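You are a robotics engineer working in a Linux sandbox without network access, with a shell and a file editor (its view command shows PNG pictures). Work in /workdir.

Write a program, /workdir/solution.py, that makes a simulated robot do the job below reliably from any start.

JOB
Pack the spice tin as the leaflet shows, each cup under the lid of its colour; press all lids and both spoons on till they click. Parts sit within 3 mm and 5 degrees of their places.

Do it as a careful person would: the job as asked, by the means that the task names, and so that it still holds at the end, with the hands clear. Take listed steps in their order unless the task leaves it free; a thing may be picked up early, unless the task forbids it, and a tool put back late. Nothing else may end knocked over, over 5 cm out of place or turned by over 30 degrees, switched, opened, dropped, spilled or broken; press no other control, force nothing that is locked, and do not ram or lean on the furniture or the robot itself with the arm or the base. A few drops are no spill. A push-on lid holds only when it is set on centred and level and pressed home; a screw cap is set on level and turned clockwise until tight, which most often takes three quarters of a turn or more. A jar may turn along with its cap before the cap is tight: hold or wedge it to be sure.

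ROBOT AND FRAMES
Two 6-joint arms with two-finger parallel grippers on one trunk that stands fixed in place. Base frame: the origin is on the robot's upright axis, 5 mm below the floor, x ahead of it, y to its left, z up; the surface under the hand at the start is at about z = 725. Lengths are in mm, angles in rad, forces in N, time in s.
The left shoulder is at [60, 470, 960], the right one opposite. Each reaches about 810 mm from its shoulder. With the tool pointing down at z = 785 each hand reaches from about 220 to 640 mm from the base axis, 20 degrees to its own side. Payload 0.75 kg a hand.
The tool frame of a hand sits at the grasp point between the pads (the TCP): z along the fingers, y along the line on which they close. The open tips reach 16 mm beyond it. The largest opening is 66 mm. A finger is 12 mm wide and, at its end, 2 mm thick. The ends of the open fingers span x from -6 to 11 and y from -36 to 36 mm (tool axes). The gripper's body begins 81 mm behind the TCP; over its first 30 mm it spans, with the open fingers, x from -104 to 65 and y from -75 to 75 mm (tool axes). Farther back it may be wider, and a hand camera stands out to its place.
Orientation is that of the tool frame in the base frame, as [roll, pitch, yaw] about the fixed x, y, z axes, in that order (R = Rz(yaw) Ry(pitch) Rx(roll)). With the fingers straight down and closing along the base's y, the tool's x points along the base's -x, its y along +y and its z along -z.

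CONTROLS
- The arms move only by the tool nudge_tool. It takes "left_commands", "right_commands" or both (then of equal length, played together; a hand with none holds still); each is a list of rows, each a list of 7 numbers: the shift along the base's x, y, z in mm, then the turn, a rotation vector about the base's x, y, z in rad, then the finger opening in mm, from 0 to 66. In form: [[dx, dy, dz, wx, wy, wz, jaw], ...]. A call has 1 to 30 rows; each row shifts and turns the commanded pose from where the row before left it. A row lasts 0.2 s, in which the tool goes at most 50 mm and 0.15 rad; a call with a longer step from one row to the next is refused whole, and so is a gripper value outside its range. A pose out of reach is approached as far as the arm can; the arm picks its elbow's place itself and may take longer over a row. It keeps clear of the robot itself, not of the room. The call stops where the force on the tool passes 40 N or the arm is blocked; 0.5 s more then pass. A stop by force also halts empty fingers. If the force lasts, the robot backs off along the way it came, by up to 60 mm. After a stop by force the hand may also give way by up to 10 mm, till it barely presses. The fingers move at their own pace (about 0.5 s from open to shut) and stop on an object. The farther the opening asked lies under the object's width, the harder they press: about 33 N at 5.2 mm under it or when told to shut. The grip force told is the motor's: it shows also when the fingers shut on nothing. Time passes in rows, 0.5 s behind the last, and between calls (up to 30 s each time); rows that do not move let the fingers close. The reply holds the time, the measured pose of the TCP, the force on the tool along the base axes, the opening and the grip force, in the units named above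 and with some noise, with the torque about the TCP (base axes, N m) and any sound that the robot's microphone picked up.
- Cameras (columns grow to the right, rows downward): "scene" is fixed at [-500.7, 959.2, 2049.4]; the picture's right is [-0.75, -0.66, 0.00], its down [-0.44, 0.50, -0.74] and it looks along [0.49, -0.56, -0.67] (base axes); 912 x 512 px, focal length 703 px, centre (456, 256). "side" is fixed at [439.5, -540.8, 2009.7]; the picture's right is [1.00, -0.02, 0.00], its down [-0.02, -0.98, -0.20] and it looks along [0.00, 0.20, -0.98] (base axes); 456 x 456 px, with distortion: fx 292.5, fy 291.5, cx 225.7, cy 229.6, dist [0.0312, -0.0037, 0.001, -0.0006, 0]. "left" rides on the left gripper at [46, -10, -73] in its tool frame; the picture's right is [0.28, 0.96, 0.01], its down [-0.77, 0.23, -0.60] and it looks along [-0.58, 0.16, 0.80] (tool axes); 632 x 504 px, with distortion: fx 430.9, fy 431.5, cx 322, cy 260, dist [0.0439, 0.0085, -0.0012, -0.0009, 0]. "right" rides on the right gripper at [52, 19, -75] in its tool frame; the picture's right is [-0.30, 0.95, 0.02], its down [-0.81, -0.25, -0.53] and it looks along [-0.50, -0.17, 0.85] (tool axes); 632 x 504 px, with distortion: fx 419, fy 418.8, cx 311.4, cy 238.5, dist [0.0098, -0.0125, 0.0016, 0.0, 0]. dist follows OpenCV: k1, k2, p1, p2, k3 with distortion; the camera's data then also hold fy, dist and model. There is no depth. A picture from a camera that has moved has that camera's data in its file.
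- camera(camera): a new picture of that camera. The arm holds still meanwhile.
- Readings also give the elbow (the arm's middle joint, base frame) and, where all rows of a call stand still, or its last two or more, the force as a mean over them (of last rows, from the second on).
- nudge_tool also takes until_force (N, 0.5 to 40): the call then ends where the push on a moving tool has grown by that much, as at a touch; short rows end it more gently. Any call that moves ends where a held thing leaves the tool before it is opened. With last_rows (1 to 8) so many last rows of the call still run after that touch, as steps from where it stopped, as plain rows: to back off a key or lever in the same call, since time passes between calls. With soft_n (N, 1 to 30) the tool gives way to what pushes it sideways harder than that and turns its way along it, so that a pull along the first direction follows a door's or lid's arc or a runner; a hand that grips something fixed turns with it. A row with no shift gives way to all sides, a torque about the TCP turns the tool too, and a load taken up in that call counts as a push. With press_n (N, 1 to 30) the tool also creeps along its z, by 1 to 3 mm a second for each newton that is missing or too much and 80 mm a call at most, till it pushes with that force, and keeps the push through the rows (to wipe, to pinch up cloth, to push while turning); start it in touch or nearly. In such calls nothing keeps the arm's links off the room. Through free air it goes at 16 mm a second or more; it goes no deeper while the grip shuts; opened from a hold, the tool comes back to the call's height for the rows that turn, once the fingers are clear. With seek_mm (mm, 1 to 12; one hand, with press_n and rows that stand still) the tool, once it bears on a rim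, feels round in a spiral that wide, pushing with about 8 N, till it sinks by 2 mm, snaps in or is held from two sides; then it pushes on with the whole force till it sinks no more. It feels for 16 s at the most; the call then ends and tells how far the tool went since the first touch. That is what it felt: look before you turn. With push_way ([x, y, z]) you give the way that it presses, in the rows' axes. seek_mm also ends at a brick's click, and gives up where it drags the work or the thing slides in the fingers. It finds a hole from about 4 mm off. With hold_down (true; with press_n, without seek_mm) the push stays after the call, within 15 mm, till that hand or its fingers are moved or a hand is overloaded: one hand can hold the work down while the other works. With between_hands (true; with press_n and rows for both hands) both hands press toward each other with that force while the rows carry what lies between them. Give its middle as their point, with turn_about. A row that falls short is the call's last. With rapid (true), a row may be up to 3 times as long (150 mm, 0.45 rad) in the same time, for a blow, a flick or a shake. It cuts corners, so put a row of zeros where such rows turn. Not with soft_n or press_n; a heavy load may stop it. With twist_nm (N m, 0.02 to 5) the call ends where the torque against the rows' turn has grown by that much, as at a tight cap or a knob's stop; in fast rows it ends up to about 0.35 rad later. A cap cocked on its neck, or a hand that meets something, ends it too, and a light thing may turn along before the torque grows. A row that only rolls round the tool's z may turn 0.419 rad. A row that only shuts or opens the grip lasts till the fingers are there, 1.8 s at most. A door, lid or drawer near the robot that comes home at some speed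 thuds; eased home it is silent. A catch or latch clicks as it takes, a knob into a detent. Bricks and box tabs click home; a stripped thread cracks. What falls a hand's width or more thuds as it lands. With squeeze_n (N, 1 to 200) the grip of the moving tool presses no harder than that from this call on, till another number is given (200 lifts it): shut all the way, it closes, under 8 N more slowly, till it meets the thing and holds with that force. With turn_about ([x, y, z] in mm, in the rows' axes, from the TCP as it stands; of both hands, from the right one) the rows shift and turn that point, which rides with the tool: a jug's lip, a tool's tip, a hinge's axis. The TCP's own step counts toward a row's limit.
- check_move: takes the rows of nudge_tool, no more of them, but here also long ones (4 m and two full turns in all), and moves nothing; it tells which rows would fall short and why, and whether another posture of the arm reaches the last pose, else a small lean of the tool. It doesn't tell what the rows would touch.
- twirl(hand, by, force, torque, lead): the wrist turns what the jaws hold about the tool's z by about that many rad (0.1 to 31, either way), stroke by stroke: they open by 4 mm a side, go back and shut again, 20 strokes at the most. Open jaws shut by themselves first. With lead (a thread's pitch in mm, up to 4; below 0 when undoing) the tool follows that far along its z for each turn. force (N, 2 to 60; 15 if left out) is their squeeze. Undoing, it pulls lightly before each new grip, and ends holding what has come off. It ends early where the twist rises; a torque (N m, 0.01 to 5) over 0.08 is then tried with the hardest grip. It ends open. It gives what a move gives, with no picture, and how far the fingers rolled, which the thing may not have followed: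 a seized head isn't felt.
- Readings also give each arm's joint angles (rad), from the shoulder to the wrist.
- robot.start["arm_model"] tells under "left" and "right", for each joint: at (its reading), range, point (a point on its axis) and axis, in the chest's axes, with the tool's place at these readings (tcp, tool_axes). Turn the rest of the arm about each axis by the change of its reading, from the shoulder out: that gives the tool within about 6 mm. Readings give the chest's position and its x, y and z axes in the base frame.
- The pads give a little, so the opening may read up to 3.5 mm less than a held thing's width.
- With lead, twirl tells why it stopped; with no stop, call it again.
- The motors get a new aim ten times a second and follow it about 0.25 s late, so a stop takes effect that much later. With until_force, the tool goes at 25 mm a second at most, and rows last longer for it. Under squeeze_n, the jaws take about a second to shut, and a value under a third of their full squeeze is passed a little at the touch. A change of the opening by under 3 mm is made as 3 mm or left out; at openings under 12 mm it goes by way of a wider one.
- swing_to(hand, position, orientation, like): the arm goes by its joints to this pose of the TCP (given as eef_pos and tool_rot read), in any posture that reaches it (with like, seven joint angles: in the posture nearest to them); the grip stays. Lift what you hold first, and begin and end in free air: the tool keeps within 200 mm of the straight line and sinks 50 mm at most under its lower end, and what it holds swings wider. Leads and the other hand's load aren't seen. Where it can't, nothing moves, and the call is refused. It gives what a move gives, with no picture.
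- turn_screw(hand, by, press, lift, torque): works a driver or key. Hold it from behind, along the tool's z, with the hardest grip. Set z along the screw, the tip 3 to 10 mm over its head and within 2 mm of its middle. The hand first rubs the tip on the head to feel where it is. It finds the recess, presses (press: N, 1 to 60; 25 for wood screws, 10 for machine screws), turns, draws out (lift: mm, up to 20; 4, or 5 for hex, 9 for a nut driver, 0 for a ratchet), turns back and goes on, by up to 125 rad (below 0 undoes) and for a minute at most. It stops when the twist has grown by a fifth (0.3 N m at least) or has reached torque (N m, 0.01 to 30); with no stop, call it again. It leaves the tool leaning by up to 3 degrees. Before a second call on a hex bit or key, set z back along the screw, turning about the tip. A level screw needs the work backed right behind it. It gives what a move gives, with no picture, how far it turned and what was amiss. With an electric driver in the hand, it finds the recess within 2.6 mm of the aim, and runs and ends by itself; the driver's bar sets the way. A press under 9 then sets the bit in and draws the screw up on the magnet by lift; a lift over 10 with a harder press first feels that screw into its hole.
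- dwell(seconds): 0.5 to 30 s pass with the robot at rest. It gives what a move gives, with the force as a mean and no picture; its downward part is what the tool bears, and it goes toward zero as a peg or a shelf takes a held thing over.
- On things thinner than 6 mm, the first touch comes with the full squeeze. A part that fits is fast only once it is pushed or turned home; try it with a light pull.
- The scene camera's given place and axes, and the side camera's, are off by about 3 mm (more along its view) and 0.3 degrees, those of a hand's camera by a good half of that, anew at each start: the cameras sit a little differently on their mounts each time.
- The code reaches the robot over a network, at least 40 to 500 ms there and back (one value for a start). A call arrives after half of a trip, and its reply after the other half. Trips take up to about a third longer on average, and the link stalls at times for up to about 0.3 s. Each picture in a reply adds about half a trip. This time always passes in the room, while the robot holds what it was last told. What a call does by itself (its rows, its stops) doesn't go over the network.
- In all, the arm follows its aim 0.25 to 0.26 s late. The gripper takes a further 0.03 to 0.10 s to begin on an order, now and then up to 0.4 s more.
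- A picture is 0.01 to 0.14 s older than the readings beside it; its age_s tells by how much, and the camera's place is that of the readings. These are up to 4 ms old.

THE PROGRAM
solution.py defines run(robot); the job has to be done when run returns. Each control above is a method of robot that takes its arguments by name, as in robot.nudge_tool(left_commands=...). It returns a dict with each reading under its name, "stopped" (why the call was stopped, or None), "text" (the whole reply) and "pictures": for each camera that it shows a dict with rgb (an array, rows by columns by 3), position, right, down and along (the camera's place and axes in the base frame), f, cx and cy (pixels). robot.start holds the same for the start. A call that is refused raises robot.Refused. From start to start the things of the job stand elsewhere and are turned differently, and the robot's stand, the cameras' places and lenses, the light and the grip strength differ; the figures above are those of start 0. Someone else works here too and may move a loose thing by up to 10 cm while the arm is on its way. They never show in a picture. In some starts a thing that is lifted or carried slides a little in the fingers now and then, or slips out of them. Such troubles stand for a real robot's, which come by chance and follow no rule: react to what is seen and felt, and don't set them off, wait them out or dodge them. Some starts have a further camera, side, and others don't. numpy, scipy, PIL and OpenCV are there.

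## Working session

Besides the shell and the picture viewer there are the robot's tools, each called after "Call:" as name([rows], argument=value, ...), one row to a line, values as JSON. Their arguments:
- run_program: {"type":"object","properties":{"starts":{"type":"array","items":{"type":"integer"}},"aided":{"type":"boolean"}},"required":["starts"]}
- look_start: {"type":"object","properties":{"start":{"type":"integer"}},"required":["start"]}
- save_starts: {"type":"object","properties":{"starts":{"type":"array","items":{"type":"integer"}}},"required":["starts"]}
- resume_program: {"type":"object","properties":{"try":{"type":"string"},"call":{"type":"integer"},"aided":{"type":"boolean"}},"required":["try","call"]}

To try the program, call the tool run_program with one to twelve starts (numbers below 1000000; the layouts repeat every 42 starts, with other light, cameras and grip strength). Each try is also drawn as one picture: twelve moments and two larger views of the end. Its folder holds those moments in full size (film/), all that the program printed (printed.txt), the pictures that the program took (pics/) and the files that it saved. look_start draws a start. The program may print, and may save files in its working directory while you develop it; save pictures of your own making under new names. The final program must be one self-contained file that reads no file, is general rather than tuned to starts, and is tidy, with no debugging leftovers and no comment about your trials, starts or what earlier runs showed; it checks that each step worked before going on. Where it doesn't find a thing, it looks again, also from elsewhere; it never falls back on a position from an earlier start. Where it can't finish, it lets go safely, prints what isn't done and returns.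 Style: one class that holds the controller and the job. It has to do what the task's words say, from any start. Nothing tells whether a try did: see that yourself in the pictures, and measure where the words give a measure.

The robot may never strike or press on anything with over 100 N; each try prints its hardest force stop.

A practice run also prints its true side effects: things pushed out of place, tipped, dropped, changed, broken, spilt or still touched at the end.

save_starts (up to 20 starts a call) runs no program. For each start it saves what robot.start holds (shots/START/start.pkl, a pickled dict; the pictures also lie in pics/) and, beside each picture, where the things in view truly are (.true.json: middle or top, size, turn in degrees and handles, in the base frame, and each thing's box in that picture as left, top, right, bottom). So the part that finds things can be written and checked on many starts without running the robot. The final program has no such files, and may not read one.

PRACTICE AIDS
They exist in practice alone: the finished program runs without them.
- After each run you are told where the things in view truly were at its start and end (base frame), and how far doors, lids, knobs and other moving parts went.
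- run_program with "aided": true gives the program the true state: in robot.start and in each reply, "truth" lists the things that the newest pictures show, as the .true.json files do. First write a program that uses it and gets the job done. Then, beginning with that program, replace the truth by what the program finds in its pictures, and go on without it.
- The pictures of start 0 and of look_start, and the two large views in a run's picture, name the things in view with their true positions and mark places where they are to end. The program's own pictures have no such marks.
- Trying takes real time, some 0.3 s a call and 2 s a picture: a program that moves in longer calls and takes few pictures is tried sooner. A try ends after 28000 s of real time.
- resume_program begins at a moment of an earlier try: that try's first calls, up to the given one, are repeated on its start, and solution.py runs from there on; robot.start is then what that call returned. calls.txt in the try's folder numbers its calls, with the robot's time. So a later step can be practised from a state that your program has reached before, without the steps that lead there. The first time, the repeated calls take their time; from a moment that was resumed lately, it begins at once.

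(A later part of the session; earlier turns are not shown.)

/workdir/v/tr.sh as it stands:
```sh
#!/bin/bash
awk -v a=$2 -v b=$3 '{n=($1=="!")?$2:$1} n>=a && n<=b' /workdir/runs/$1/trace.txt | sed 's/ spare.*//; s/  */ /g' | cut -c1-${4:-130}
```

```bash
cd /workdir && cat src/d_vision.py; cat dev/off.py
```

```text
# ---------------------------------------------------------------- outlines
# An outline has one row for each point of an edge: place, tangent, and the depth of the side below it.
# Where that side faces the camera, its lower edge is the one that stands out.

def ring(radius, height, side=0.0, x=0.0):
    angles = np.linspace(0, 2 * np.pi, int(14 * np.sqrt(radius)), endpoint=False)
    return np.c_[radius * way(angles) + [x, 0, height], way(angles + np.pi / 2), np.full(len(angles), side)]


def line(a, b, side=0.0, pitch=2.0):
    a, along = np.array(a, float), np.subtract(b, a)
    count = max(1, int(norm(along) / pitch))
    shares = (np.arange(count)[:, None] + 0.5) / count
    return np.c_[a + shares * along, np.tile(np.r_[along / norm(along), side], (count, 1))]


def box(x0, x1, y0, y1, height, side=0.0, pitch=2.0):
    corners = [(x0, y0, height), (x1, y0, height), (x1, y1, height), (x0, y1, height)]
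    return np.vstack([line(corners[i - 1], corners[i], side, pitch) for i in range(4)])


def edge_profiles(view, outline, thing, reach, tin):
    """Edge strength across a thing's outline, and how its points move with the thing's pose and size."""
    offsets, tangents = thing.size * outline[:, :3] @ thing.axes.T, outline[:, 3:6] @ thing.axes.T
    facing = (np.cross(tangents, thing.axes[:, 2]) * (view.C - thing.at - offsets)).sum(1) > 0
    offsets = offsets - np.outer(facing * outline[:, 6] * thing.size, thing.axes[:, 2])
    points = thing.at + offsets
    across = np.cross(points - view.C, tangents)
    across /= norm(across)[:, None]
    pixels = project(view, points)
    normal = (project(view, points + 0.1 * tangents) - pixels) @ [[0, 1], [-1, 0]]
    normal /= norm(normal)[:, None] + 1e-9
    across *= ((project(view, points + 0.1 * across) - pixels) * normal).sum(1, keepdims=True) / 0.1
    colours, seen = sample(view, pixels[:, None] + np.arange(-2 * reach, 2 * reach + 1)[:, None] / 2 * normal[:, None])
    strength = norm(cv2.filter2D(colours, -1, np.array([[-1, -2, -2, 0, 2, 2, 1]]) / 9)) * seen
    use = seen[:, 2 * reach]
    if tin is not None:
        depth = tin.at[2] + TIN.height * tin.size - points[:, 2]
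        at_rim = points + (depth / (view.C[2] - points[:, 2]))[:, None] * (view.C - points)
        through_mouth, within = (norm((place - tin.at)[..., :2]) < BORE * tin.size - 0.5 for place in (at_rim, thing.at))
        use &= (depth < 4) | (through_mouth == within)
    slope = np.c_[across, np.cross(offsets, across), (across * offsets).sum(1)]
    return strength[use], slope[use]


def fit(views, thing, slack, outline=None, tin=None):
    """Moves a thing onto its edges in the views. slack: how far its place, turn and size may be off.

    Returns the share of its visible outline that lies on edges, and how many outlines' worth was visible.
    """
    outline = thing.kind.outline if outline is None else outline
    slack, state, random = np.array(slack, float), np.zeros(7), np.random.default_rng(0)
    at, axes, size, reach = thing.at, thing.axes, thing.size, 24
    steps = np.arange(-2 * reach, 2 * reach + 1) / 2
    for spread, blur in ((1.0, 2.0), (0.45, 1.2), (0.2, 0.7), (0, 1.5), (0, 1.0), (0, 0.7), (0, 0.6)):
        strength, slope = map(np.vstack, zip(*[edge_profiles(view, outline, thing, reach, tin) for view in views]))
        if len(slope) < 12:
            return 0.0, 0.0
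        each, slope = np.arange(len(slope)), slope * slack
        stands_out = strength / (cv2.blur(strength, (19, 1)) + 2.0)
        if spread:
            tries = np.vstack([np.zeros(7), spread * random.normal(size=(1200, 7))])
            index = np.clip(2 * (tries @ slope.T + reach) + 0.5, 0, 4 * reach).astype(int)
            score = cv2.GaussianBlur(stands_out, (0, 1), 2 * blur)[each, index].mean(1)
            state += tries[np.argmax(score - 0.004 * ((state + tries) ** 2).sum(1))]
        else:
            below, above = np.roll(strength, 1, 1), np.roll(strength, -1, 1)
            peaks = stands_out * (strength > below) * (strength >= above)
            best = np.argmax(peaks * np.exp(-0.5 * (steps / 1.5 / blur) ** 2), 1)
            miss = steps[best] + (0.25 * (above - below) / (np.abs(2 * strength - below - above) + 1e-6))[each, best]
            weight = np.minimum(peaks[each, best], 1.5) ** 2 / (1 + (miss / blur) ** 2) ** 2 / 2
            state += np.linalg.solve(slope.T * weight @ slope + np.eye(7), slope.T @ (weight * miss) - state)
        change = state * slack
        thing.at, thing.axes, thing.size = at + change[:3], turn(change[3:6]) @ axes, size * (1 + change[6])
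    return np.mean((np.abs(miss) < 1) & (peaks[each, best] > 0.9)), len(slope) / len(outline)


def fit_tilted(views, guess, seen_in, tin):
    """The best fit, with free height and tilt, for a guess that was made in one view."""
    ray = (seen_in.C - guess.at) / (seen_in.C - guess.at)[2]
    trials = [guess.but(at=guess.at + rise * ray) for rise in (-8, 0, 8, 16)]
    for trial in trials:
        for share in (1, 0.4):
            slack = share * np.array([2.5, 2.5, 3, 5 / guess.kind.radius, 5 / guess.kind.radius, 0.05, 0])
            trial.support, trial.seen = fit(views, trial, slack, tin=tin)
    return max(trials, key=lambda trial: trial.support)


def from_above(views, middle, half, step, heading=0.0):
    """Each view's colours and weights on a level grid whose columns run toward heading."""
    count = 2 * int(half / step) + 1
    span = step * np.c_[way(heading), way(heading + np.pi / 2)]
    corner, cells = middle - span.sum(1) * (count // 2), np.arange(count, dtype=np.float32)
    for view in views:
        H, flags = view.K @ view.R.T @ np.c_[span, corner - view.C], cv2.WARP_INVERSE_MAP
        seen = cv2.warpPerspective(view.clear, H, (count, count), flags=flags | cv2.INTER_NEAREST)
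        seen = cv2.erode(seen, np.ones((3, 3))) * (H[2, 0] * cells + H[2, 1] * cells[:, None] + H[2, 2] > 0)
        if seen.any():
            u, v, height = np.r_[(view.C - corner) @ span / step, view.C[2] - middle[2]].astype(np.float32)
            apart = (cells * step - u) ** 2 + (cells[:, None] * step - v) ** 2 + height ** 2
            yield (cv2.warpPerspective(view.rgb, H, (count, count), flags=flags | cv2.INTER_LINEAR),
                   seen * (height ** 2 / apart) ** 2 * 300 / height)


def edge_field(views, middle, half, step, heading=0.0):
    """Edges on a level grid, with their doubled angles as two layers; a third tells what is in sight."""
    total = np.zeros((2 * int(half / step) + 1,) * 2 + (3,), np.float32)
    for colours, weight in from_above(views, middle, half, step, heading):
        gx, gy = (cv2.Sobel(colours, -1, *order, scale=1 / 8) for order in ((1, 0), (0, 1)))
        xx, yy, xy = (cv2.transform(a * b, np.ones((1, 3))) for a, b in ((gx, gx), (gy, gy), (gx, gy)))
        share = weight / (xx + yy + 0.5 * cv2.blur(xx + yy, (5, 5)) + 9)
        total += cv2.merge([(xx - yy) * share, 2 * xy * share, weight])
    return total / (total[..., 2:] + 0.02)


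def scan(field, outline, step, headings=(0.0,)):
    """For each cell of a field, how well an outline fits there, and at which heading."""
    best, which, half = np.full(field.shape[:2], -1.0), np.zeros(field.shape[:2]), int(norm(outline[:, :2]).max() / step) + 2
    for heading in headings:
        kernel, angles = np.zeros((2 * half + 1, 2 * half + 1, 3), np.float32), 2 * (heading_of(outline[:, 3:]) + heading)
        column, row, _ = (outline[:, :3] @ turn(UP * heading).T / step + half).round().astype(int).T
        np.add.at(kernel, (row, column), np.c_[-np.cos(angles), -np.sin(angles), np.ones(len(angles))] / len(angles))
        a, b, seen = (cv2.filter2D(field[..., i], -1, kernel[..., i], borderType=cv2.BORDER_CONSTANT) for i in range(3))
        score = (a + b) / np.sqrt(np.maximum(seen, 0.3))
        which[score > best] = heading
        best = np.maximum(best, score)
    return best, which


def detect(views, kind, size, middle, half, count=1):
    """The likeliest places for things of a kind that stand at the height of middle, best first."""
    step, top, found = kind.step, middle + UP * kind.mark[0, 2] * size, []
    score, heading = scan(edge_field(views, top, half + kind.radius, step), kind.mark * size, step, kind.headings)
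    cells = (np.arange(len(score)) - len(score) // 2) * step
    score[np.hypot(cells, cells[:, None]) > half] = -1
    for _ in range(count):
        row, column = np.unravel_index(score.argmax(), score.shape)
        found.append(Record(kind=kind, size=size, at=middle + [cells[column], cells[row], 0],
                            axes=turn(UP * heading[row, column]), score=score[row, column]))
        score[np.hypot(cells - cells[column], cells[:, None] - cells[row]) < 1.35 * kind.radius] = -1
    return [thing for thing in found if thing.score > 0.1]


def fit_tray(views, tray):
    """Sets each side of a tray where its rim shows."""
    half = tray.kind.half * tray.size
    field = edge_field(views, tray.at + UP * tray.kind.height, half.max() + 40, 2.0, heading_of(tray.axes[:, 0]))[..., 0]
    cells, sides = (np.arange(len(field)) - len(field) // 2) * 2.0, []
    for lines, (across, along) in ((field, half), (-field.T, half[::-1])):
        rims = np.convolve(lines[np.abs(cells) < along - 30].mean(0), np.hanning(7) / 3, "same")
        sides.append([cells[np.argmax(rims - ((cells - side * (across - 6)) / 70) ** 2)] for side in (-1, 1)])
    tray.at, tray.half = tray.at + tray.axes[:, :2] @ np.mean(sides, 1), np.ptp(sides, 1) / 2 + 4


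def work_area(views, middle, trays):
    """The sides of the part of the table that reaches from the trays to its front edge."""
    corners = np.array([tray.at + tray.axes[:, :2] @ (tray.half * side) for tray in trays for side in product((-1, 1), repeat=2)])
    field, best, front = edge_field(views, middle, 420, 2.0), 0.3, corners
    for heading in np.pi + np.arange(-0.5, 0.5, 0.005):
        depths = np.minimum(((corners - middle) @ way(heading)).max() + np.arange(6, 100, 1.5), 320)
        spots = depths[:, None, None] * way(heading) + np.arange(-260, 261, 4)[:, None] * way(heading + np.pi / 2)
        columns, rows, _ = (spots / 2 + len(field) // 2).round().astype(int).T
        scores = field[rows, columns, :2].mean(0) @ way(2 * heading)[:2]
        if scores.max() > best:
            best = scores.max()
            front = corners + np.outer(depths[scores.argmax()] - (corners - middle) @ way(heading), way(heading))
    return ConvexHull(np.vstack([corners, front])[:, :2]).equations


def nearest_views(views, thing, count=10):
    """The views that show most of a thing from closest by."""
    spots = thing.at + thing.size * thing.kind.mark[None, ::4, :3] @ thing.axes.T
    return sorted(views, key=lambda view: -sample(view, project(view, spots))[1].mean() ** 2 / norm(view.C - thing.at))[:count]


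def colour_of(views, thing):
    """A thing's colour, from the views that look most steeply at it."""
    spots = thing.at + thing.size * thing.kind.patch[:, :3] @ thing.axes.T
    steep = sorted(views, key=lambda view: (thing.at[2] - view.C[2]) / norm(thing.at - view.C))
    colours = np.vstack([colour[seen] for colour, seen in (sample(view, project(view, spots[None])) for view in steep)])
    return np.median(colours[:3 * len(spots)], 0) if len(colours) else np.zeros(3)


def contrast(seen, colour):
    """How unlike a known colour a seen one is, be it in the shade or in a light that saturates the camera."""
    light = np.linspace(-0.7, 0.7, 29)[:, None]
    red, green, blue = np.log((seen + 25) / (np.minimum(colour * np.exp(light), 255) + 25)).T
    return norm(np.c_[red - green, (green - blue) / 2, (red + green) / 2, 0.3 * light]).min()


def sort_by_colour(things, colours):
    """For each of the given colours, the thing that has it."""
    costs = [[3 * contrast(thing.colour, colour) ** 2 - thing.score for thing in things] for colour in colours]
    return [things[i] for i in linear_sum_assignment(costs)[1]]


def knob_share(views, lid):
    """How much of a lid's knob lies on edges. An open cup shows the same rim, but no knob."""
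    shares, seen = np.transpose([fit([view], lid.but(), [0.5, 0.5, 0.3, 0, 0, 0, 0], KNOB) for view in views])
    return shares @ seen / (seen.sum() + 1e-3)
import sys,pickle,glob,time,copy;sys.path.insert(0,'/workdir/dev')
import numpy as np
np.set_printoptions(precision=2,suppress=True,linewidth=200)
from plot import *
_s=''.join(open(f).read() for f in sorted(glob.glob('/workdir/src/*.py')));open('/tmp/all.py','w').write(_s);exec(compile(_s,'/tmp/all.py','exec'))
def load6(st):
    L=pickle.load(open(f'/workdir/runs/006_start{st}/log.pkl','rb'));S=L[0][2]
    arms={h:arm_of(S,h) for h in HANDS};V=[]
    errs,pts=pickle.load(open(f'/workdir/v/cal{st}.pkl','rb'))
    for h,e in zip(HANDS,errs):
        a=arms[h];a.errors=e.copy();a.errors[6:9]+=a.eye-turn(e[9:])@a.eye
    T={}
    for i,e in enumerate(L[1:]):
        n,k,r=e[:3]
        if n=='camera':
            h=k['camera']
            if h not in arms or (st==0 and i<52): continue
            v=view_of(r['pictures'][h],arms[h]);hide_fingers(v,3);T.update({t['name']:t for t in r.get('truth',[])});v.call=i+1;V.append(v)
        elif 'left_eef_pos' in r:
            for h,a in arms.items(): a.q=joints_of(a,r);a.width=r[h+'_gripper_width']
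    return T,arms,V
def draw(v,things,k=1,outline=None):
    im=cv2.resize((v.rgb*(0.6+0.4*v.clear[...,None])).clip(0,255).astype(np.uint8),None,fx=k,fy=k,interpolation=cv2.INTER_CUBIC)
    for t in things:
        o=t.kind.outline if outline is None else outline
        P=t.at+t.size*o[:,:3]@t.axes.T
        f=(np.cross(o[:,3:6]@t.axes.T,t.axes[:,2])*(v.C-P)).sum(1)>0
        for u in project(v,P-np.outer(f*o[:,6]*t.size,t.axes[:,2])): cv2.circle(im,tuple((((u+.5)*k-.5)*8).round().astype(int)),7,(0,255,255),-1,cv2.LINE_AA,3)
    return im
def crop(v,t,n=380,outline=None):
    u=project(v,t.at+UP*t.kind.height/2);r=1.3*t.kind.radius*v.K[0,0]/((t.at-v.C)@v.R[:,2]);k=n/2/r
    w=copy.copy(v);M=np.array([[k,0,n/2-k*u[0]],[0,k,n/2-k*u[1]],[0,0,1]]);w.K=M@v.K
    w.rgb=cv2.warpAffine(v.rgb,M[:2],(n,n),flags=cv2.INTER_CUBIC);w.clear=cv2.warpAffine(v.clear,M[:2],(n,n))
    return draw(w,[t],outline=outline)
def load(run,tags=None):
    import json
    S,log,pics=pickle.load(open(f'/workdir/runs/{run}/log.pkl','rb'));arms=[arm_of(S,h) for h in HANDS];V=[]
    for h,tag,q,w,p in pics:
        if tags and tag not in tags: continue
        a=arms[HANDS.index(h)];a.q=q;a.width=w;v=view_of(p,a);hide_fingers(v,6);v.tag=tag;V.append(v)
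    return {t['name']:t for t in S['truth']},arms,V,log,S
def load14(st):
    T,arms,V,log,S=load(f'014_start{st}');E,SL,pts=pickle.load(open(f'/workdir/v/c14_{st}.pkl','rb'))
    for a,e in zip(arms,E): a.errors=e
    for v,s in zip(V,SL): v.slop=s;pose_view(v)
    return T,arms,V,pts,S
def near(V,c,n=10,r=20): return sorted([v for v in V if sample(v,project(v,(c+r*way(np.arange(12)))[None]))[1].mean()>.8],key=lambda v:norm(v.C-c))[:n]
def foot(t): return np.r_[t['centre'][:2],t['foot_top_z'][0]]
def state(run,n):
    class Un(pickle.Unpickler):
        def persistent_load(_,k): return globals()[k]
    P=Packer.__new__(Packer);P.__dict__.update(Un(open('/workdir/runs/%s/state_%d.pkl'%(run,n),'rb')).load());return P
def view(run,n):
    v=Record(**pickle.load(open('/workdir/runs/%s/view_%03d.pkl'%(run,n),'rb')));v.rgb=v.rgb.astype(np.float32);return v
def truth(st): 
    import json
    T={}
    for f in glob.glob(f'/workdir/shots/{st}/pics/*.true.json'):
        j=json.load(open(f));T.update({t['name']:t for t in (j if isinstance(j,list) else j['things'])})
    return T
def polar(v,c,r0,r1,step=.1,n=360):
    rr=np.arange(r0,r1,step);P=c+rr[:,None,None]*way(np.arange(n)*2*np.pi/n)[None];col,s=sample(v,project(v,P));return rr,col,s
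def surveyed(st):
    d=sorted(glob.glob(f'/workdir/runs/*_start{st}/views.pkl'))[-1].split('/')[-2]
    n=min(int(f.split('_')[-1][:-4]) for f in glob.glob(f'/workdir/runs/{d}/state_*.pkl'));return state(d,n)
def views_of(P,run):
    V,T,sp=pickle.load(open(f'/workdir/runs/{run}/views.pkl','rb'));W=[]
    for d in V:
        v=Record(**d);v.rgb=cv2.imdecode(v.rgb,-1).astype(np.float32);v.clear=cv2.imdecode(v.clear,-1);v.arm=P.arms[HANDS.index(v.hand)];W.append(v)
    return W,T
def chart(P,title='',k=.42):
    im=np.full((int(700*k),int(1300*k),3),255,np.uint8);u=lambda p:(int((650-p[1])*k),int((830-p[0])*k))
    for p in P.clutter.data: cv2.circle(im,u(p),1,(255,150,150) if p[2]<P.table+60 else (200,0,0),-1)
    for a in P.arms:
        for r in (560,650,700): cv2.circle(im,u(a.shoulder),int(r*k),(180,220,180),1)
    cv2.line(im,u((182,-650)),u((182,650)),(0,0,0))
    for t in P.trays: cv2.polylines(im,[np.array([u(t.at+t.axes[:,:2]@(t.kind.half*t.size*c)) for c in ([1,1],[1,-1],[-1,-1],[-1,1])])],True,(120,120,120))
    for t in P.parts+[P.tin]:
        for x,y,r,_ in P.size*np.array(t.kind.solids): cv2.circle(im,u(t.at+t.axes@[x,y,0]),int(r*k),(0,0,200),1)
    cv2.putText(im,title,(3,15),0,.5,(0,0,0));return im
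def sheet(ims,cols):
    ims=ims+[np.full_like(ims[0],255)]*(-len(ims)%cols);cv2.imwrite('/workdir/v/a.png',np.vstack([np.hstack(ims[i:i+cols]) for i in range(0,len(ims),cols)])[...,::-1])
```

```bash
cd /workdir && cat src/g_control.py; cat dev/x_dev.py dev/x_log.py
```

```text
class Trouble(Exception):
    """A step did not work out."""


class Packer:
    """Moves the arms, keeps track of the parts and packs the tin."""

    def __init__(self, robot):
        self.robot = robot
        self.arms = self.right, self.left = [arm_of(robot.start, hand) for hand in HANDS]
        self.views, self.parts, self.trays, self.clicks = [], [], [], 0
        self.heading = 0.0  # from the tin's middle to the first cup of the ring
        self.read(robot.start)

    # ------------------------------------------------------------ the controller

    def read(self, reply):
        for arm in self.arms:
            arm.q, arm.width = joints_of(arm, reply), reply[arm.hand + "_gripper_width"]
            arm.p, arm.axes, arm.J = forward(arm, arm.q + arm.errors[:6])
            arm.force = np.array(reply[arm.hand + "_ft_force"])
        self.listen(reply)

    def listen(self, reply):
        self.clicks += any(sound in str(reply.get("heard")) for sound in ("snap", "click"))
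        return reply

    def send(self, arm, aims):
        """Leads the commanded pose through the given joint angles."""
        rows, (p, R, _) = [], forward(arm, arm.aim)
        for aim in aims:
            at, axes, _ = forward(arm, aim)
            step = np.r_[at - p, turn_of(axes @ R.T)]
            parts = 1 + int(max(norm(step[:3]) / 49, norm(step[3:]) / 0.145))
            rows += [(step / parts).tolist() + [float(arm.jaw)]] * parts
            p, R = at, axes
        arm.aim, arm.parked = aims[-1], False
        for first in range(0, len(rows), 30):
            reply = self.robot.nudge_tool(**{arm.hand + "_commands": rows[first:first + 30]})
            self.read(reply)
            if reply["stopped"]:
                arm.aim, arm.sense, arm.doubt = arm.q + lead(arm, arm.q, 0), np.zeros(6), 3.0
                raise Trouble(f"the {arm.hand} arm was stopped: {reply['stopped']}")
            if any("out of reach" in note for note in reply):
                self.synchronise(arm)
                raise Trouble(f"a pose was out of the {arm.hand} arm's reach")

    def follow(self, arm, path, rest=1):
        """Moves along joint angles, leading each joint by what its friction holds it back."""
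        aims, q, gain = [], arm.q, arm.doubt / (1 + arm.doubt)
        spare = arm.spare + gain * (arm.aim - q - lead(arm, q, arm.sense) - arm.spare)
        arm.sense, arm.doubt = BENDS * arm.sense, gain + 0.1 + np.abs(path[-1] - q)[:3].max() / 0.06
        for goal in path:
            arm.sense = np.clip(arm.sense + (goal - q) / PLAY, -1, 1)
            arm.spare = spare * np.exp(-np.abs(goal - arm.q) / (0.05 + 0.2 * BENDS))
            aims.append(goal + lead(arm, goal, arm.sense) + arm.spare)
            q = goal
        self.send(arm, aims + aims[-1:] * rest)

    def move(self, arm, *legs, rest=1):
        """Goes in straight lines through legs of place, axes and millimetres a row."""
        path, q = [], arm.q + arm.errors[:6]
        for place, axes, pace in legs:
            p, R, _ = forward(arm, q)
            goal = inverse(arm, place, axes, q if norm(place - p) + 200 * norm(turn_of(axes @ R.T)) < 120
                           else posture(arm, place, axes))
            count = 1 + int(max(norm(place - p), 300 * np.abs(goal - q)[3:].max()) / pace)
            for share in np.arange(1, count) / count:
                tilt = R @ turn(share * np.cross(axes[2], R[2]))
                path.append(inverse(arm, p + share * (place - p), tilt, q + share * (goal - q), any_heading=True))
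            path.append(goal)
            q = goal
        self.follow(arm, [q - arm.errors[:6] for q in path], rest)
        if norm(arm.p - place) > 30:
            self.synchronise(arm)
            raise Trouble(f"the {arm.hand} arm fell short")

    def set_jaws(self, arm, opening):
        rows = 2 + int(abs(opening - arm.width) / 25)
        arm.jaw = min(opening, OPEN)
        self.send(arm, [arm.aim] * rows)

    def guide(self, arm, point, goal, axes, heights, tolerance):
        """Lets a point that rides with the tool down by stages, lining it up over a goal on the way.

        It stops where something holds it up. Returns where the point has got to, from the goal.
        """
        miss = arm.p + arm.axes @ point - goal
        for height in heights:
            drop = miss[2] - height
            if drop < 0.7:
                continue
            askew, pace = norm(turn_of(axes @ arm.axes.T)) > 0.025 * tolerance, np.clip(drop / 3, 2, 12)
            if askew or norm(miss[:2]) > tolerance or arm.sense[1] < 1:
                R = axes if askew else arm.axes
                self.move(arm, (goal + UP * height - R @ point, R, pace))
            else:
                p, R, _ = forward(arm, arm.aim)
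                depths = np.r_[np.arange(pace, drop, pace), drop, drop]
                self.send(arm, [inverse(arm, p - UP * depth, R, arm.aim) for depth in depths])
            miss = arm.p + arm.axes @ point - goal
            if held_up(arm, miss[2] - height):
                arm.doubt = 0.0
                break
        return miss

    def rise(self, arm, height):
        """Lifts the tool, slowly and straight at first."""
        self.move(arm, (arm.p + UP * min(height, 12), arm.axes, 4),
                  (in_reach(arm, arm.p + UP * height, arm.axes, REACH), arm.axes, 20))

    def travel(self, arm, place, axes):
        """Goes to a pose over the top of the work, with the other arm out of the way."""
        self.park(self.arms[arm is self.right])
        level, pace = (self.table + 90, 32) if arm.load else (HIGH if arm.parked else self.table + 150, 45)
        legs = [(in_reach(arm, p * [1, 1, 0] + UP * level, R), R, pace)
                for p, R in ((arm.p, arm.axes), (place, axes)) if p[2] < level - 10]
        self.move(arm, *legs, (in_reach(arm, place, axes), axes, pace))
        if norm(turn_of(arm.axes @ axes.T)) > 0.025:
            self.synchronise(arm)

    def park(self, arm):
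        if not arm.parked:
            heading = 0.45 * arm.side
            self.move(arm, (in_reach(arm, arm.p * [1, 1, 0] + UP * HIGH, arm.axes), arm.axes, 45),
                      (arm.shoulder * [1, 1, 0] + 300 * way(heading) + UP * HIGH, tool_axes(heading, 0), 45))
            arm.parked = True

    def synchronise(self, arm):
        """Sets the commanded pose, which cannot be read, to a known one, and unwinds a forearm that has rolled over."""
        aim = arm.q + lead(arm, arm.q, arm.sense)
        p, R, _ = forward(arm, aim)
        if abs(aim[3]) > 1.9:
            aim = inverse(arm, p, R, np.r_[aim[:3], wrap(aim[3:] * [1, -1, 1] + [np.pi, 0, np.pi])])
        try:
            self.read(self.robot.swing_to(hand=arm.hand, position=p.tolist(), like=np.insert(aim, 2, 0).tolist(),
                                          orientation=Rotation.from_matrix(R).as_euler("xyz").tolist()))
            arm.aim = aim
        except self.robot.Refused:
            pass
import pickle,time,copy,os
np.set_printoptions(precision=1,suppress=True,linewidth=200)
def _draw(v,t,o,before=None):
    im=(v.rgb*(0.7+0.3*v.clear[...,None])).clip(0,255).astype(np.uint8);P=t.at+t.size*o[:,:3]@t.axes.T
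    f=(np.cross(o[:,3:6]@t.axes.T,t.axes[:,2])*(v.C-P)).sum(1)>0
    for u in project(v,P-np.outer(f*o[:,6]*t.size,t.axes[:,2])): cv2.circle(im,tuple((u*8).round().astype(int)),6,(0,255,255),-1,cv2.LINE_AA,3)
    return im
_fit=fit
def fit(views,thing,slack,outline=None,tin=None):
    a=thing.at;r=_fit(views,thing,slack,outline,tin)
    if len(views)==1 and hasattr(views[0],'n'):
        v=views[0];v.k=getattr(v,'k',0)+1;im=_draw(v,thing,thing.kind.outline if outline is None else outline)
        cv2.putText(im,'%d %.2f %.2f %s'%(v.n,*r,thing.at-a),(5,20),0,.6,(255,0,255),2);cv2.imwrite('fit_%03d_%d.jpg'%(v.n,v.k),im[...,::-1])
    return r
class Spy:
    def __init__(s,robot): s.r=robot;s.start=robot.start;s.Refused=robot.Refused;s.n=0;s.T={t['name']:t for t in robot.start.get('truth',[])};s.f=open('trace.txt','w');s.last=robot.start;s.spoons=[]
    def __getattr__(s,name):
        def call(**k):
            if s.n>1500: raise SystemExit('too many calls')
            r=getattr(s.r,name)(**k);s.n+=1;s.T.update({t['name']:t for t in r.get('truth',[])})
            for t in r.get('truth',[]):
                if 'spoon' in t['name']: s.spoons=[u for u in s.spoons if norm(np.subtract(u['centre'],t['centre']))>3]+[t]
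            if 'clock' in r and 'left_eef_pos' in r:
                s.last=r;x={k:v for k,v in r.items() if v and 'joints allow' not in k and not k.startswith(('stops so','stopped in')) and not k.startswith(('left_','right_','left joints','right joints','chest','clock','text','truth','pictures'))}
                if x: (x!={'heard':'snap'} and print('  !',s.n,str(x)[:95]));print('  !',s.n,x,file=s.f)
            return r
        return call
class Dev(Packer):
    def look(s,arm):
        v=Packer.look(s,arm);v.n=s.robot.n
        if s.parts:
            w=copy.copy(v);w.rgb=w.rgb.astype(np.uint8);w.arm=None;w.hand=arm.hand;pickle.dump(w.__dict__,open('view_%03d.pkl'%v.n,'wb'))
        return v
    def move(s,arm,*legs,**k):
        try: Packer.move(s,arm,*legs,**k)
        finally: print(s.robot.n,s.robot.last['clock'],arm.hand[0],'goal',legs[-1][0],'miss',arm.p-legs[-1][0],turn_of(arm.axes@legs[-1][1].T)*1e3,'F',arm.force,'w',arm.width,'spare',(arm.aim-arm.q-lead(arm,arm.q,arm.sense))*1e3,file=s.robot.f,flush=True)
    def save(s,tag):
        K=['TIN','CUP','LID','GLASS','SPOON','CUP_TRAY','LID_TRAY']
        class Pk(pickle.Pickler):
            def persistent_id(_,o):
                if o is Record: return 'Record'
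                for k in K:
                    if o is globals()[k]: return k
        Pk(open('state_%d.pkl'%s.robot.n,'wb')).dump({k:v for k,v in s.__dict__.items() if k not in('robot','views')});print('== saved',s.robot.n,tag,'t',s.robot.last['clock'])
    def load(s,run,n):
        class Un(pickle.Unpickler):
            def persistent_load(_,k): return globals()[k]
        s.__dict__.update(Un(open('/workdir/runs/%s/state_%d.pkl'%(run,n),'rb')).load());s.robot.n=n;s.views=[]
SP=dict(zip(COLOURS,'salt turmeric mustard chilli cardamom masala cumin'.split()))
def true(P,name):
    T=P.robot.T;c,k=(name.split()+[''])[:2];n='glass tin lid' if c=='glass' else SP[c]+' cup' if k=='cup' else c+' cup lid'
    f=lambda t:np.r_[t['centre'][:2],t['foot_top_z'][0]]
    return (f(T[n])-f(T['round spice tin']),T[n]['tilt']) if n in T else None
def resume(robot,run,n):
    P=Dev.__new__(Dev);P.robot=Spy(robot);P.load(run,n);return P
def _wrap(name,after):
    def f(s,*a,**k):
        arm=a[0] if hasattr(a[0],'hand') else None;pre=(getattr(arm,'hold',0),getattr(arm,'hold_axes',np.eye(3)),s.robot.n)
        r=getattr(Packer,name)(s,*a,**k);after(s,a,r,pre);return r
    setattr(Dev,name,f)
def _t(s,*a): print('   ',s.robot.n,*a,file=s.robot.f,flush=True)
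_wrap('see_load',lambda s,a,r,pre:_t(s,'HOLD',a[0].load.name,'w',a[0].width,a[0].hold-pre[0],turn_of(a[0].hold_axes@pre[1].T)*1e3))
_wrap('guide',lambda s,a,r,pre:_t(s,'GUIDE',r,'to',np.array(a[4][-1:]),'calls',s.robot.n-pre[2]))
_wrap('see_tin',lambda s,a,r,pre:_t(s,'SEE',s.tin.at,'head %.1f'%np.degrees(s.heading),' '.join(t.name[:2] for t in r),np.array([norm((c.at-s.slot(i))[:2]) for i,c in enumerate(s.cups) if c.packed])))
def _send(s,arm,aims):
    try: Packer.send(s,arm,aims)
    finally:
        if getattr(s,'goal',None) is not None: _t(s,'PRESS',arm.p+arm.axes@s.point-s.goal,'F',turn(-UP*bearing(arm,arm.p))@arm.force,arm.width,s.robot.last.get('heard'))
def _press(s,arm,point,goal,*a):
    s.goal=goal;s.point=point;_t(s,'PRESS0',arm.p+arm.axes@point-s.goal,'F',turn(-UP*bearing(arm,arm.p))@arm.force)
    try: return Packer.press(s,arm,point,goal,*a)
    finally: s.goal=None
Dev.send=_send;Dev.press=_press
def _attempt(s,step,*a):
    r=Packer.attempt(s,step,*a)
    if not r: print('T',s.robot.n,getattr(s,'note',''),str(s.trouble)[4:50]);_t(s,'TROUBLE',step.__name__,s.trouble)
    return r
def _transfer(s,t):
    s.note='';n=s.robot.n;_t(s,'TRANSFER',t.name)
    try: Packer.transfer(s,t)
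    finally:
        s.quiet_save();_t(s,'DONE',t.name,s.note,errs(s,t) if t.packed else '>')
def _grasp(s,t,c):
    s.note='%s%.0f/%.0f'%(c.arm.hand[0],c.cost,100*np.arccos(-c.take[2,2]));Packer.grasp(s,t,c)
def _seek(s,t):
    a=t.at;n=s.robot.n
    try: Packer.seek(s,t)
    finally: (t is not s.tin or norm(t.at-a)>13) and print('  seek',n,s.robot.n,t.name,t.at-a,'tilt %.2f'%np.arccos(min(1,t.axes[2,2])))
def quiet_save(s):
    import io,contextlib
    tr=s.__dict__.pop('trouble',None)
    with contextlib.redirect_stdout(io.StringIO()): s.save('')
    s.trouble=tr
def errs(P,t=None):
    T=P.robot.T
    if not T: return ''
    if t is not None and t.kind in (GLASS,SPOON): return true(P,'glass lid')[0] if t.kind is GLASS else 'ok'
    c=np.array([true(P,(l if l.packed else t).name)[0][:2] for t,l in zip(P.cups,P.lids)]);k=[i for i,t in enumerate(P.cups) if t.packed and i]
    if not k: return ''
    h=np.angle(np.mean([np.exp(1j*(heading_of(c[i])-(i-1)*np.pi/3)) for i in k]))
    return np.array([norm(c[i]-(i>0)*55.6*P.size*way(h+(i-1)*np.pi/3)[:2]) for i in [0]+k]).max().round(1)
def _tidy(s):
    n=s.robot.n;Packer.tidy(s);s.quiet_save();print('%d-%d tidy'%(n,s.robot.n),errs(s),max(norm((c.at-s.slot(i))[:2]) for i,c in enumerate(s.cups)).round(1))
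def _straighten(s,lid):
    n=s.robot.n;e=s.off_slot(lid);_t(s,'STRAIGHTEN',lid.name,e,np.array([s.off_slot(l)[:2] for l in s.lids]).ravel())
    Packer.straighten(s,lid);_t(s,'SEEN',s.off_slot(lid));print('%s%.1f'%(lid.name[:2],norm(e)),end=' ')
Dev.straighten=_straighten
def _push_in(s,t,c):
    try: Packer.push_in(s,t,c)
    finally: g=s.goals(t)[0];_t(s,'LIES',g.axes.T@(t.at-g.at),turn_of(g.axes.T@t.axes)[2:]*57.3)
Dev.push_in=_push_in
def _survey(s):
    try: Packer.survey(s)
    finally: keep(s)
    s.quiet_save();print(s.robot.n,'survey size %.3f'%s.size,s.tin.at,[int(norm((s.tin.at-a.shoulder)[:2])) for a in s.arms])
def keep(P):
    V=[]
    for v in P.views:
        d={k:v.__dict__[k] for k in ('K','slop','q','width','p','axes','C','R','J')};d['hand']=v.arm.hand
        d['rgb']=cv2.imencode('.png',v.rgb.clip(0,255).round().astype(np.uint8))[1];d['clear']=cv2.imencode('.png',v.clear)[1];V.append(d)
    pickle.dump((V,P.robot.T,P.robot.spoons),open('views.pkl','wb'))
Dev.attempt=_attempt;Dev.transfer=_transfer;Dev.grasp=_grasp;Dev.seek=_seek;Dev.quiet_save=quiet_save;Dev.tidy=_tidy;Dev.survey=_survey
def run(robot):
    P=Dev(Spy(robot));P.run();print('END',P.robot.n,P.robot.last['clock'])
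```

```bash
cd /workdir && ls runs/055_start149 | head -20; grep -n "DONE\|askew" runs/055_start149/printed.txt | tail -40 | cut -c1-160 | head -12; tail -5 runs/055_start149/printed.txt | cut -c1-200; ls runs/055_start149/view_8* | head -20
```

```text
calls.txt
film
film.png
fit_069_1.jpg
fit_069_2.jpg
fit_083_1.jpg
fit_083_2.jpg
fit_097_1.jpg
fit_1018_1.jpg
fit_1026_1.jpg
fit_1028_1.jpg
fit_1030_1.jpg
fit_1032_1.jpg
fit_1034_1.jpg
fit_1036_1.jpg
fit_1039_1.jpg
fit_1058_1.jpg
fit_105_1.jpg
fit_1066_1.jpg
fit_1068_1.jpg
10:T 828 l3/30 second spoon sits askew in the fingers
11:T 832 l3/30 second spoon sits askew in the fingers
12:T 836 l3/30 second spoon sits askew in the fingers
14:T 868 l8/30 second spoon sits askew in the fingers
15:T 872 l8/30 second spoon sits askew in the fingers
16:T 876 l8/30 second spoon sits askew in the fingers
18:T 908 l14/30 second spoon sits askew in the fingers
19:T 912 l14/30 second spoon sits askew in the fingers
20:T 916 l14/30 second spoon sits askew in the fingers
22:T 948 l19/30 second spoon sits askew in the fingers
23:T 952 l19/30 second spoon sits askew in the fingers
24:T 956 l19/30 second spoon sits askew in the fingers
T 1192 l52/30 second spoon sits askew in the fingers
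T 1196 l52/30 second spoon sits askew in the fingers
  seek 1210 1215 second spoon [0.6 0.7 0.1] tilt 0.00
Stopped because the second spoon sits askew in the fingers. Not packed: second spoon.
END 1216 2669.4
runs/055_start149/view_807.pkl
runs/055_start149/view_818.pkl
runs/055_start149/view_826.pkl
runs/055_start149/view_828.pkl
runs/055_start149/view_830.pkl
runs/055_start149/view_832.pkl
runs/055_start149/view_834.pkl
runs/055_start149/view_836.pkl
runs/055_start149/view_839.pkl
runs/055_start149/view_848.pkl
runs/055_start149/view_850.pkl
runs/055_start149/view_853.pkl
runs/055_start149/view_855.pkl
runs/055_start149/view_858.pkl
runs/055_start149/view_866.pkl
runs/055_start149/view_868.pkl
runs/055_start149/view_870.pkl
runs/055_start149/view_872.pkl
runs/055_start149/view_874.pkl
runs/055_start149/view_876.pkl
```

```bash
cd /workdir && bash v/tr.sh 055_start149 785 830; ls runs/055_start149/fit_82* runs/055_start149/fit_79* runs/055_start149/fit_78*; python -c "
import cv2,numpy as np,glob
fs=sorted(glob.glob('runs/055_start149/fit_828_*.jpg'))
ims=[cv2.imread(f) for f in fs[:4]]
cv2.imwrite('v/a.png',np.vstack([np.hstack(ims[:2]),np.hstack(ims[2:4])]))"
```

```text
786 1548.4 l goal [461.8 180.6 851.7] miss [-1.4 1. -3.2] [ 8.4 3.1 -2.9] F [-2.6 1.4 -8.6] w 6.4
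 787 HOLD first spoon w 6.4 [0. 0. 0.] [0. 0. 0.]
788 1553.5 l goal [397.7 -28.4 851.8] miss [ 0.4 1.1 -0.1] [ 7.7 1. -2.6] F [-13.7 24. -0.1] w 6.4
 789 HOLD first spoon w 6.4 [-1.3 0.3 2.6] [ 0.1 46.8 2. ]
 789 SEE [443.7 -18.5 725.3] head 223.7 ti gl [0.8 1.4 0.5 0.2 1.9 0.4 0.7]
790 1555.9 l goal [394.5 -35.5 845. ] miss [ 0.2 -1.6 0.9] [-2.9 -4.5 3.3] F [ 16.6 -25. -3.5] w 6.4
791 1557.9 l goal [394.4 -35.5 823.2] miss [ 0.5 -1.6 1.6] [-7.8 -1.5 -2.6] F [ 0.7 -2.9 4.8] w 6.4
 791 GUIDE [ 0.4 -1.8 18. ] to [16.3] calls 1
792 1559.7 l goal [394.4 -35.2 820.1] miss [ 0.2 -0.2 0.5] [1.1 0.9 0.7] F [ 3.5 -6.8 5.4] w 6.4
794 1563.1 l goal [394.4 -35.3 815.1] miss [-0.4 0.8 -0.6] [1.9 0.5 0.3] F [ 0.7 -1.8 4.1] w 6.4
795 1564.4 l goal [394.4 -35.3 813.1] miss [-0.9 1.3 -1. ] [2.3 3.1 0.3] F [-13. 20.5 2.7] w 6.4
 795 GUIDE [-1. 1.4 0.9] to [2] calls 4
796 1566.8 l goal [393.4 -34. 822.2] miss [0.1 0.2 0.4] [-0.2 1.1 3. ] F [-1.5 2.2 4. ] w 6.4
797 1568.4 l goal [394.5 -35.5 820.3] miss [ 0.2 -0.1 -1. ] [2.4 2.4 1.4] F [-12.2 22.3 0.6] w 6.4
 800 GUIDE [0. 0.2 1.6] to [2] calls 4
 801 GUIDE [ 1. -1.8 2.3] to [1.] calls 1
803 1578.7 l goal [395.9 -38.2 849.8] miss [-1.6 3.8 -4.9] [11.1 5.6 -0.5] F [-1.7 1.1 -9.4] w 19.4
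804 1582.8 l goal [ 330.1 339.4 1085. ] miss [2.7 0.5 1.5] [-2.5 -3. -1.5] F [13. -8.3 6. ] w 19.4
805 1586.2 r goal [402.9 -60.4 891.8] miss [-1.5 0.8 2.7] [-2.7 1.4 1.9] F [2.1 4.1 6. ] w 65.8
 807 SEE [443.7 -20.3 726.5] head 223.7 ti gl [0.8 1.4 0.5 0.2 1.9 0.4 0.7]
808 1591.0 r goal [413.1 -49.3 823.1] miss [0.9 0.7 1.4] [ 3.2 -1.2 0.2] F [2.7 3. 4.2] w 0.0
809 1593.0 r goal [413.1 -49.3 818.1] miss [-0.7 -0.5 -0.6] [-3.3 1.5 1. ] F [0.9 0.2 4.3] w 0.0
 810 GUIDE [-0.2 -0. -0.3] to [0] calls 2
 810 PRESS0 [-0.2 -0. 11.7] F [ 4.8 -0.3 4.3]
 811 PRESS [-0.3 -0.4 10.8] F [-3.9 0.6 5.4] 0.0 None
 ! 812 {'heard': 'snap'}
 812 PRESS [-0.1 -0.2 9.7] F [13.1 -0.9 10.6] 0.0 snap
 813 PRESS [-0.1 -0.1 9.7] F [ 9.3 -1.7 8.2] 0.0 None
814 1601.1 r goal [412.9 -49.4 852.1] miss [-0.7 -1.2 -4.6] [-5.4 4.9 -0.2] F [-1.4 -1.1 -8.5] w 0.0
 814 LIES [ 0.4 0.7 -0.1] [-2.3]
 814 DONE first spoon l3/30 ok
 814 TRANSFER second spoon
815 1604.8 r goal [ 330.1 -339.6 1085. ] miss [2.4 2.6 0. ] [ 1. -4.9 -1.7] F [11.4 5.7 5. ] w 0.0
816 1609.6 l goal [477.9 323.4 832.8] miss [-0.2 0.6 -2.4] [1.9 3.1 2.3] F [ 4.6 -0.5 6. ] w 66.0
819 1614.6 l goal [464.4 269.8 767.6] miss [1.8 0. 2.4] [ 1.1 -1.6 0.5] F [ 5.4 -2.3 5.7] w 20.0
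820 1616.6 l goal [464.3 269.7 762.6] miss [0.8 0.2 1. ] [ 0.5 -0.5 -0.2] F [ 5.4 -0.9 4.8] w 20.0
823 1621.7 l goal [464.3 269.7 750.2] miss [-0.3 0.3 0.9] [-0.3 0.6 -4.9] F [ 3.3 -2. 4.8] w 20.0
 823 GUIDE [-0.3 0.3 0.9] to [0] calls 4
825 1626.3 l goal [464.3 270.1 852.3] miss [-2.1 1.2 -4.7] [ 3.9 8.8 -3. ] F [-2.1 0.5 -9.5] w 6.4
 826 HOLD second spoon w 6.4 [0. 0. 0.] [0. 0. 0.]
827 1631.5 l goal [484.9 46.4 852.4] miss [-0. 1.3 -0.6] [ 1.4 -0.3 2.5] F [-18.9 18.9 -0.9] w 6.4
 828 HOLD second spoon w 6.4 [0. 0. 0.] [0. 0. 0.]
 828 TROUBLE put the second spoon sits askew in the fingers
829 1633.9 l goal [484.8 47.7 852.4] miss [ 0.1 -0.8 1.3] [-0.5 2. -0.3] F [-9.2 10.3 -4.1] w 6.4
 830 HOLD second spoon w 6.4 [0. 0. 0.] [0. 0. 0.]
runs/055_start149/fit_787_1.jpg
runs/055_start149/fit_789_1.jpg
runs/055_start149/fit_789_2.jpg
runs/055_start149/fit_826_1.jpg
runs/055_start149/fit_828_1.jpgls: cannot access 'runs/055_start149/fit_79*': No such file or directory
Traceback (most recent call last):
  File "<string>", line 5, in <module>
    cv2.imwrite('v/a.png',np.vstack([np.hstack(ims[:2]),np.hstack(ims[2:4])]))
                                                        ~~~~~~~~~^^^^^^^^^^
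ValueError: need at least one array to concatenate
```

View /workdir/v/a.png

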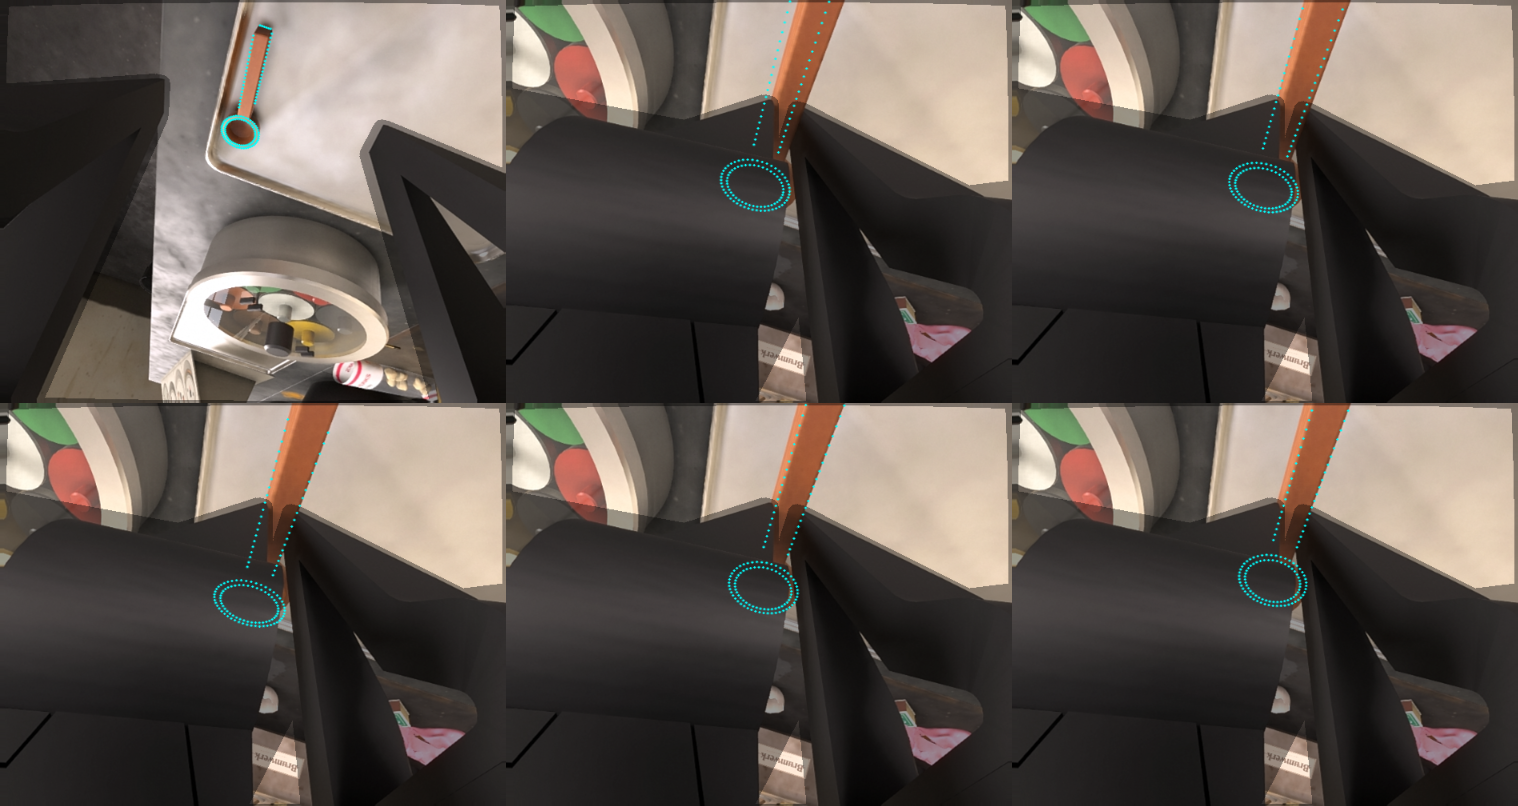

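```bash
cd /workdir && python -c "
import cv2,numpy as np,glob
fs=['runs/055_start149/fit_%s_1.jpg'%n for n in (787,789,826,828,868)]+['runs/055_start134/fit_727_1.jpg']
ims=[cv2.resize(cv2.imread(f),None,fx=.8,fy=.8,interpolation=cv2.INTER_AREA) for f in fs]
cv2.imwrite('v/a.png',np.vstack([np.hstack(ims[:3]),np.hstack(ims[3:])]))"
```

```text
(no output)
```

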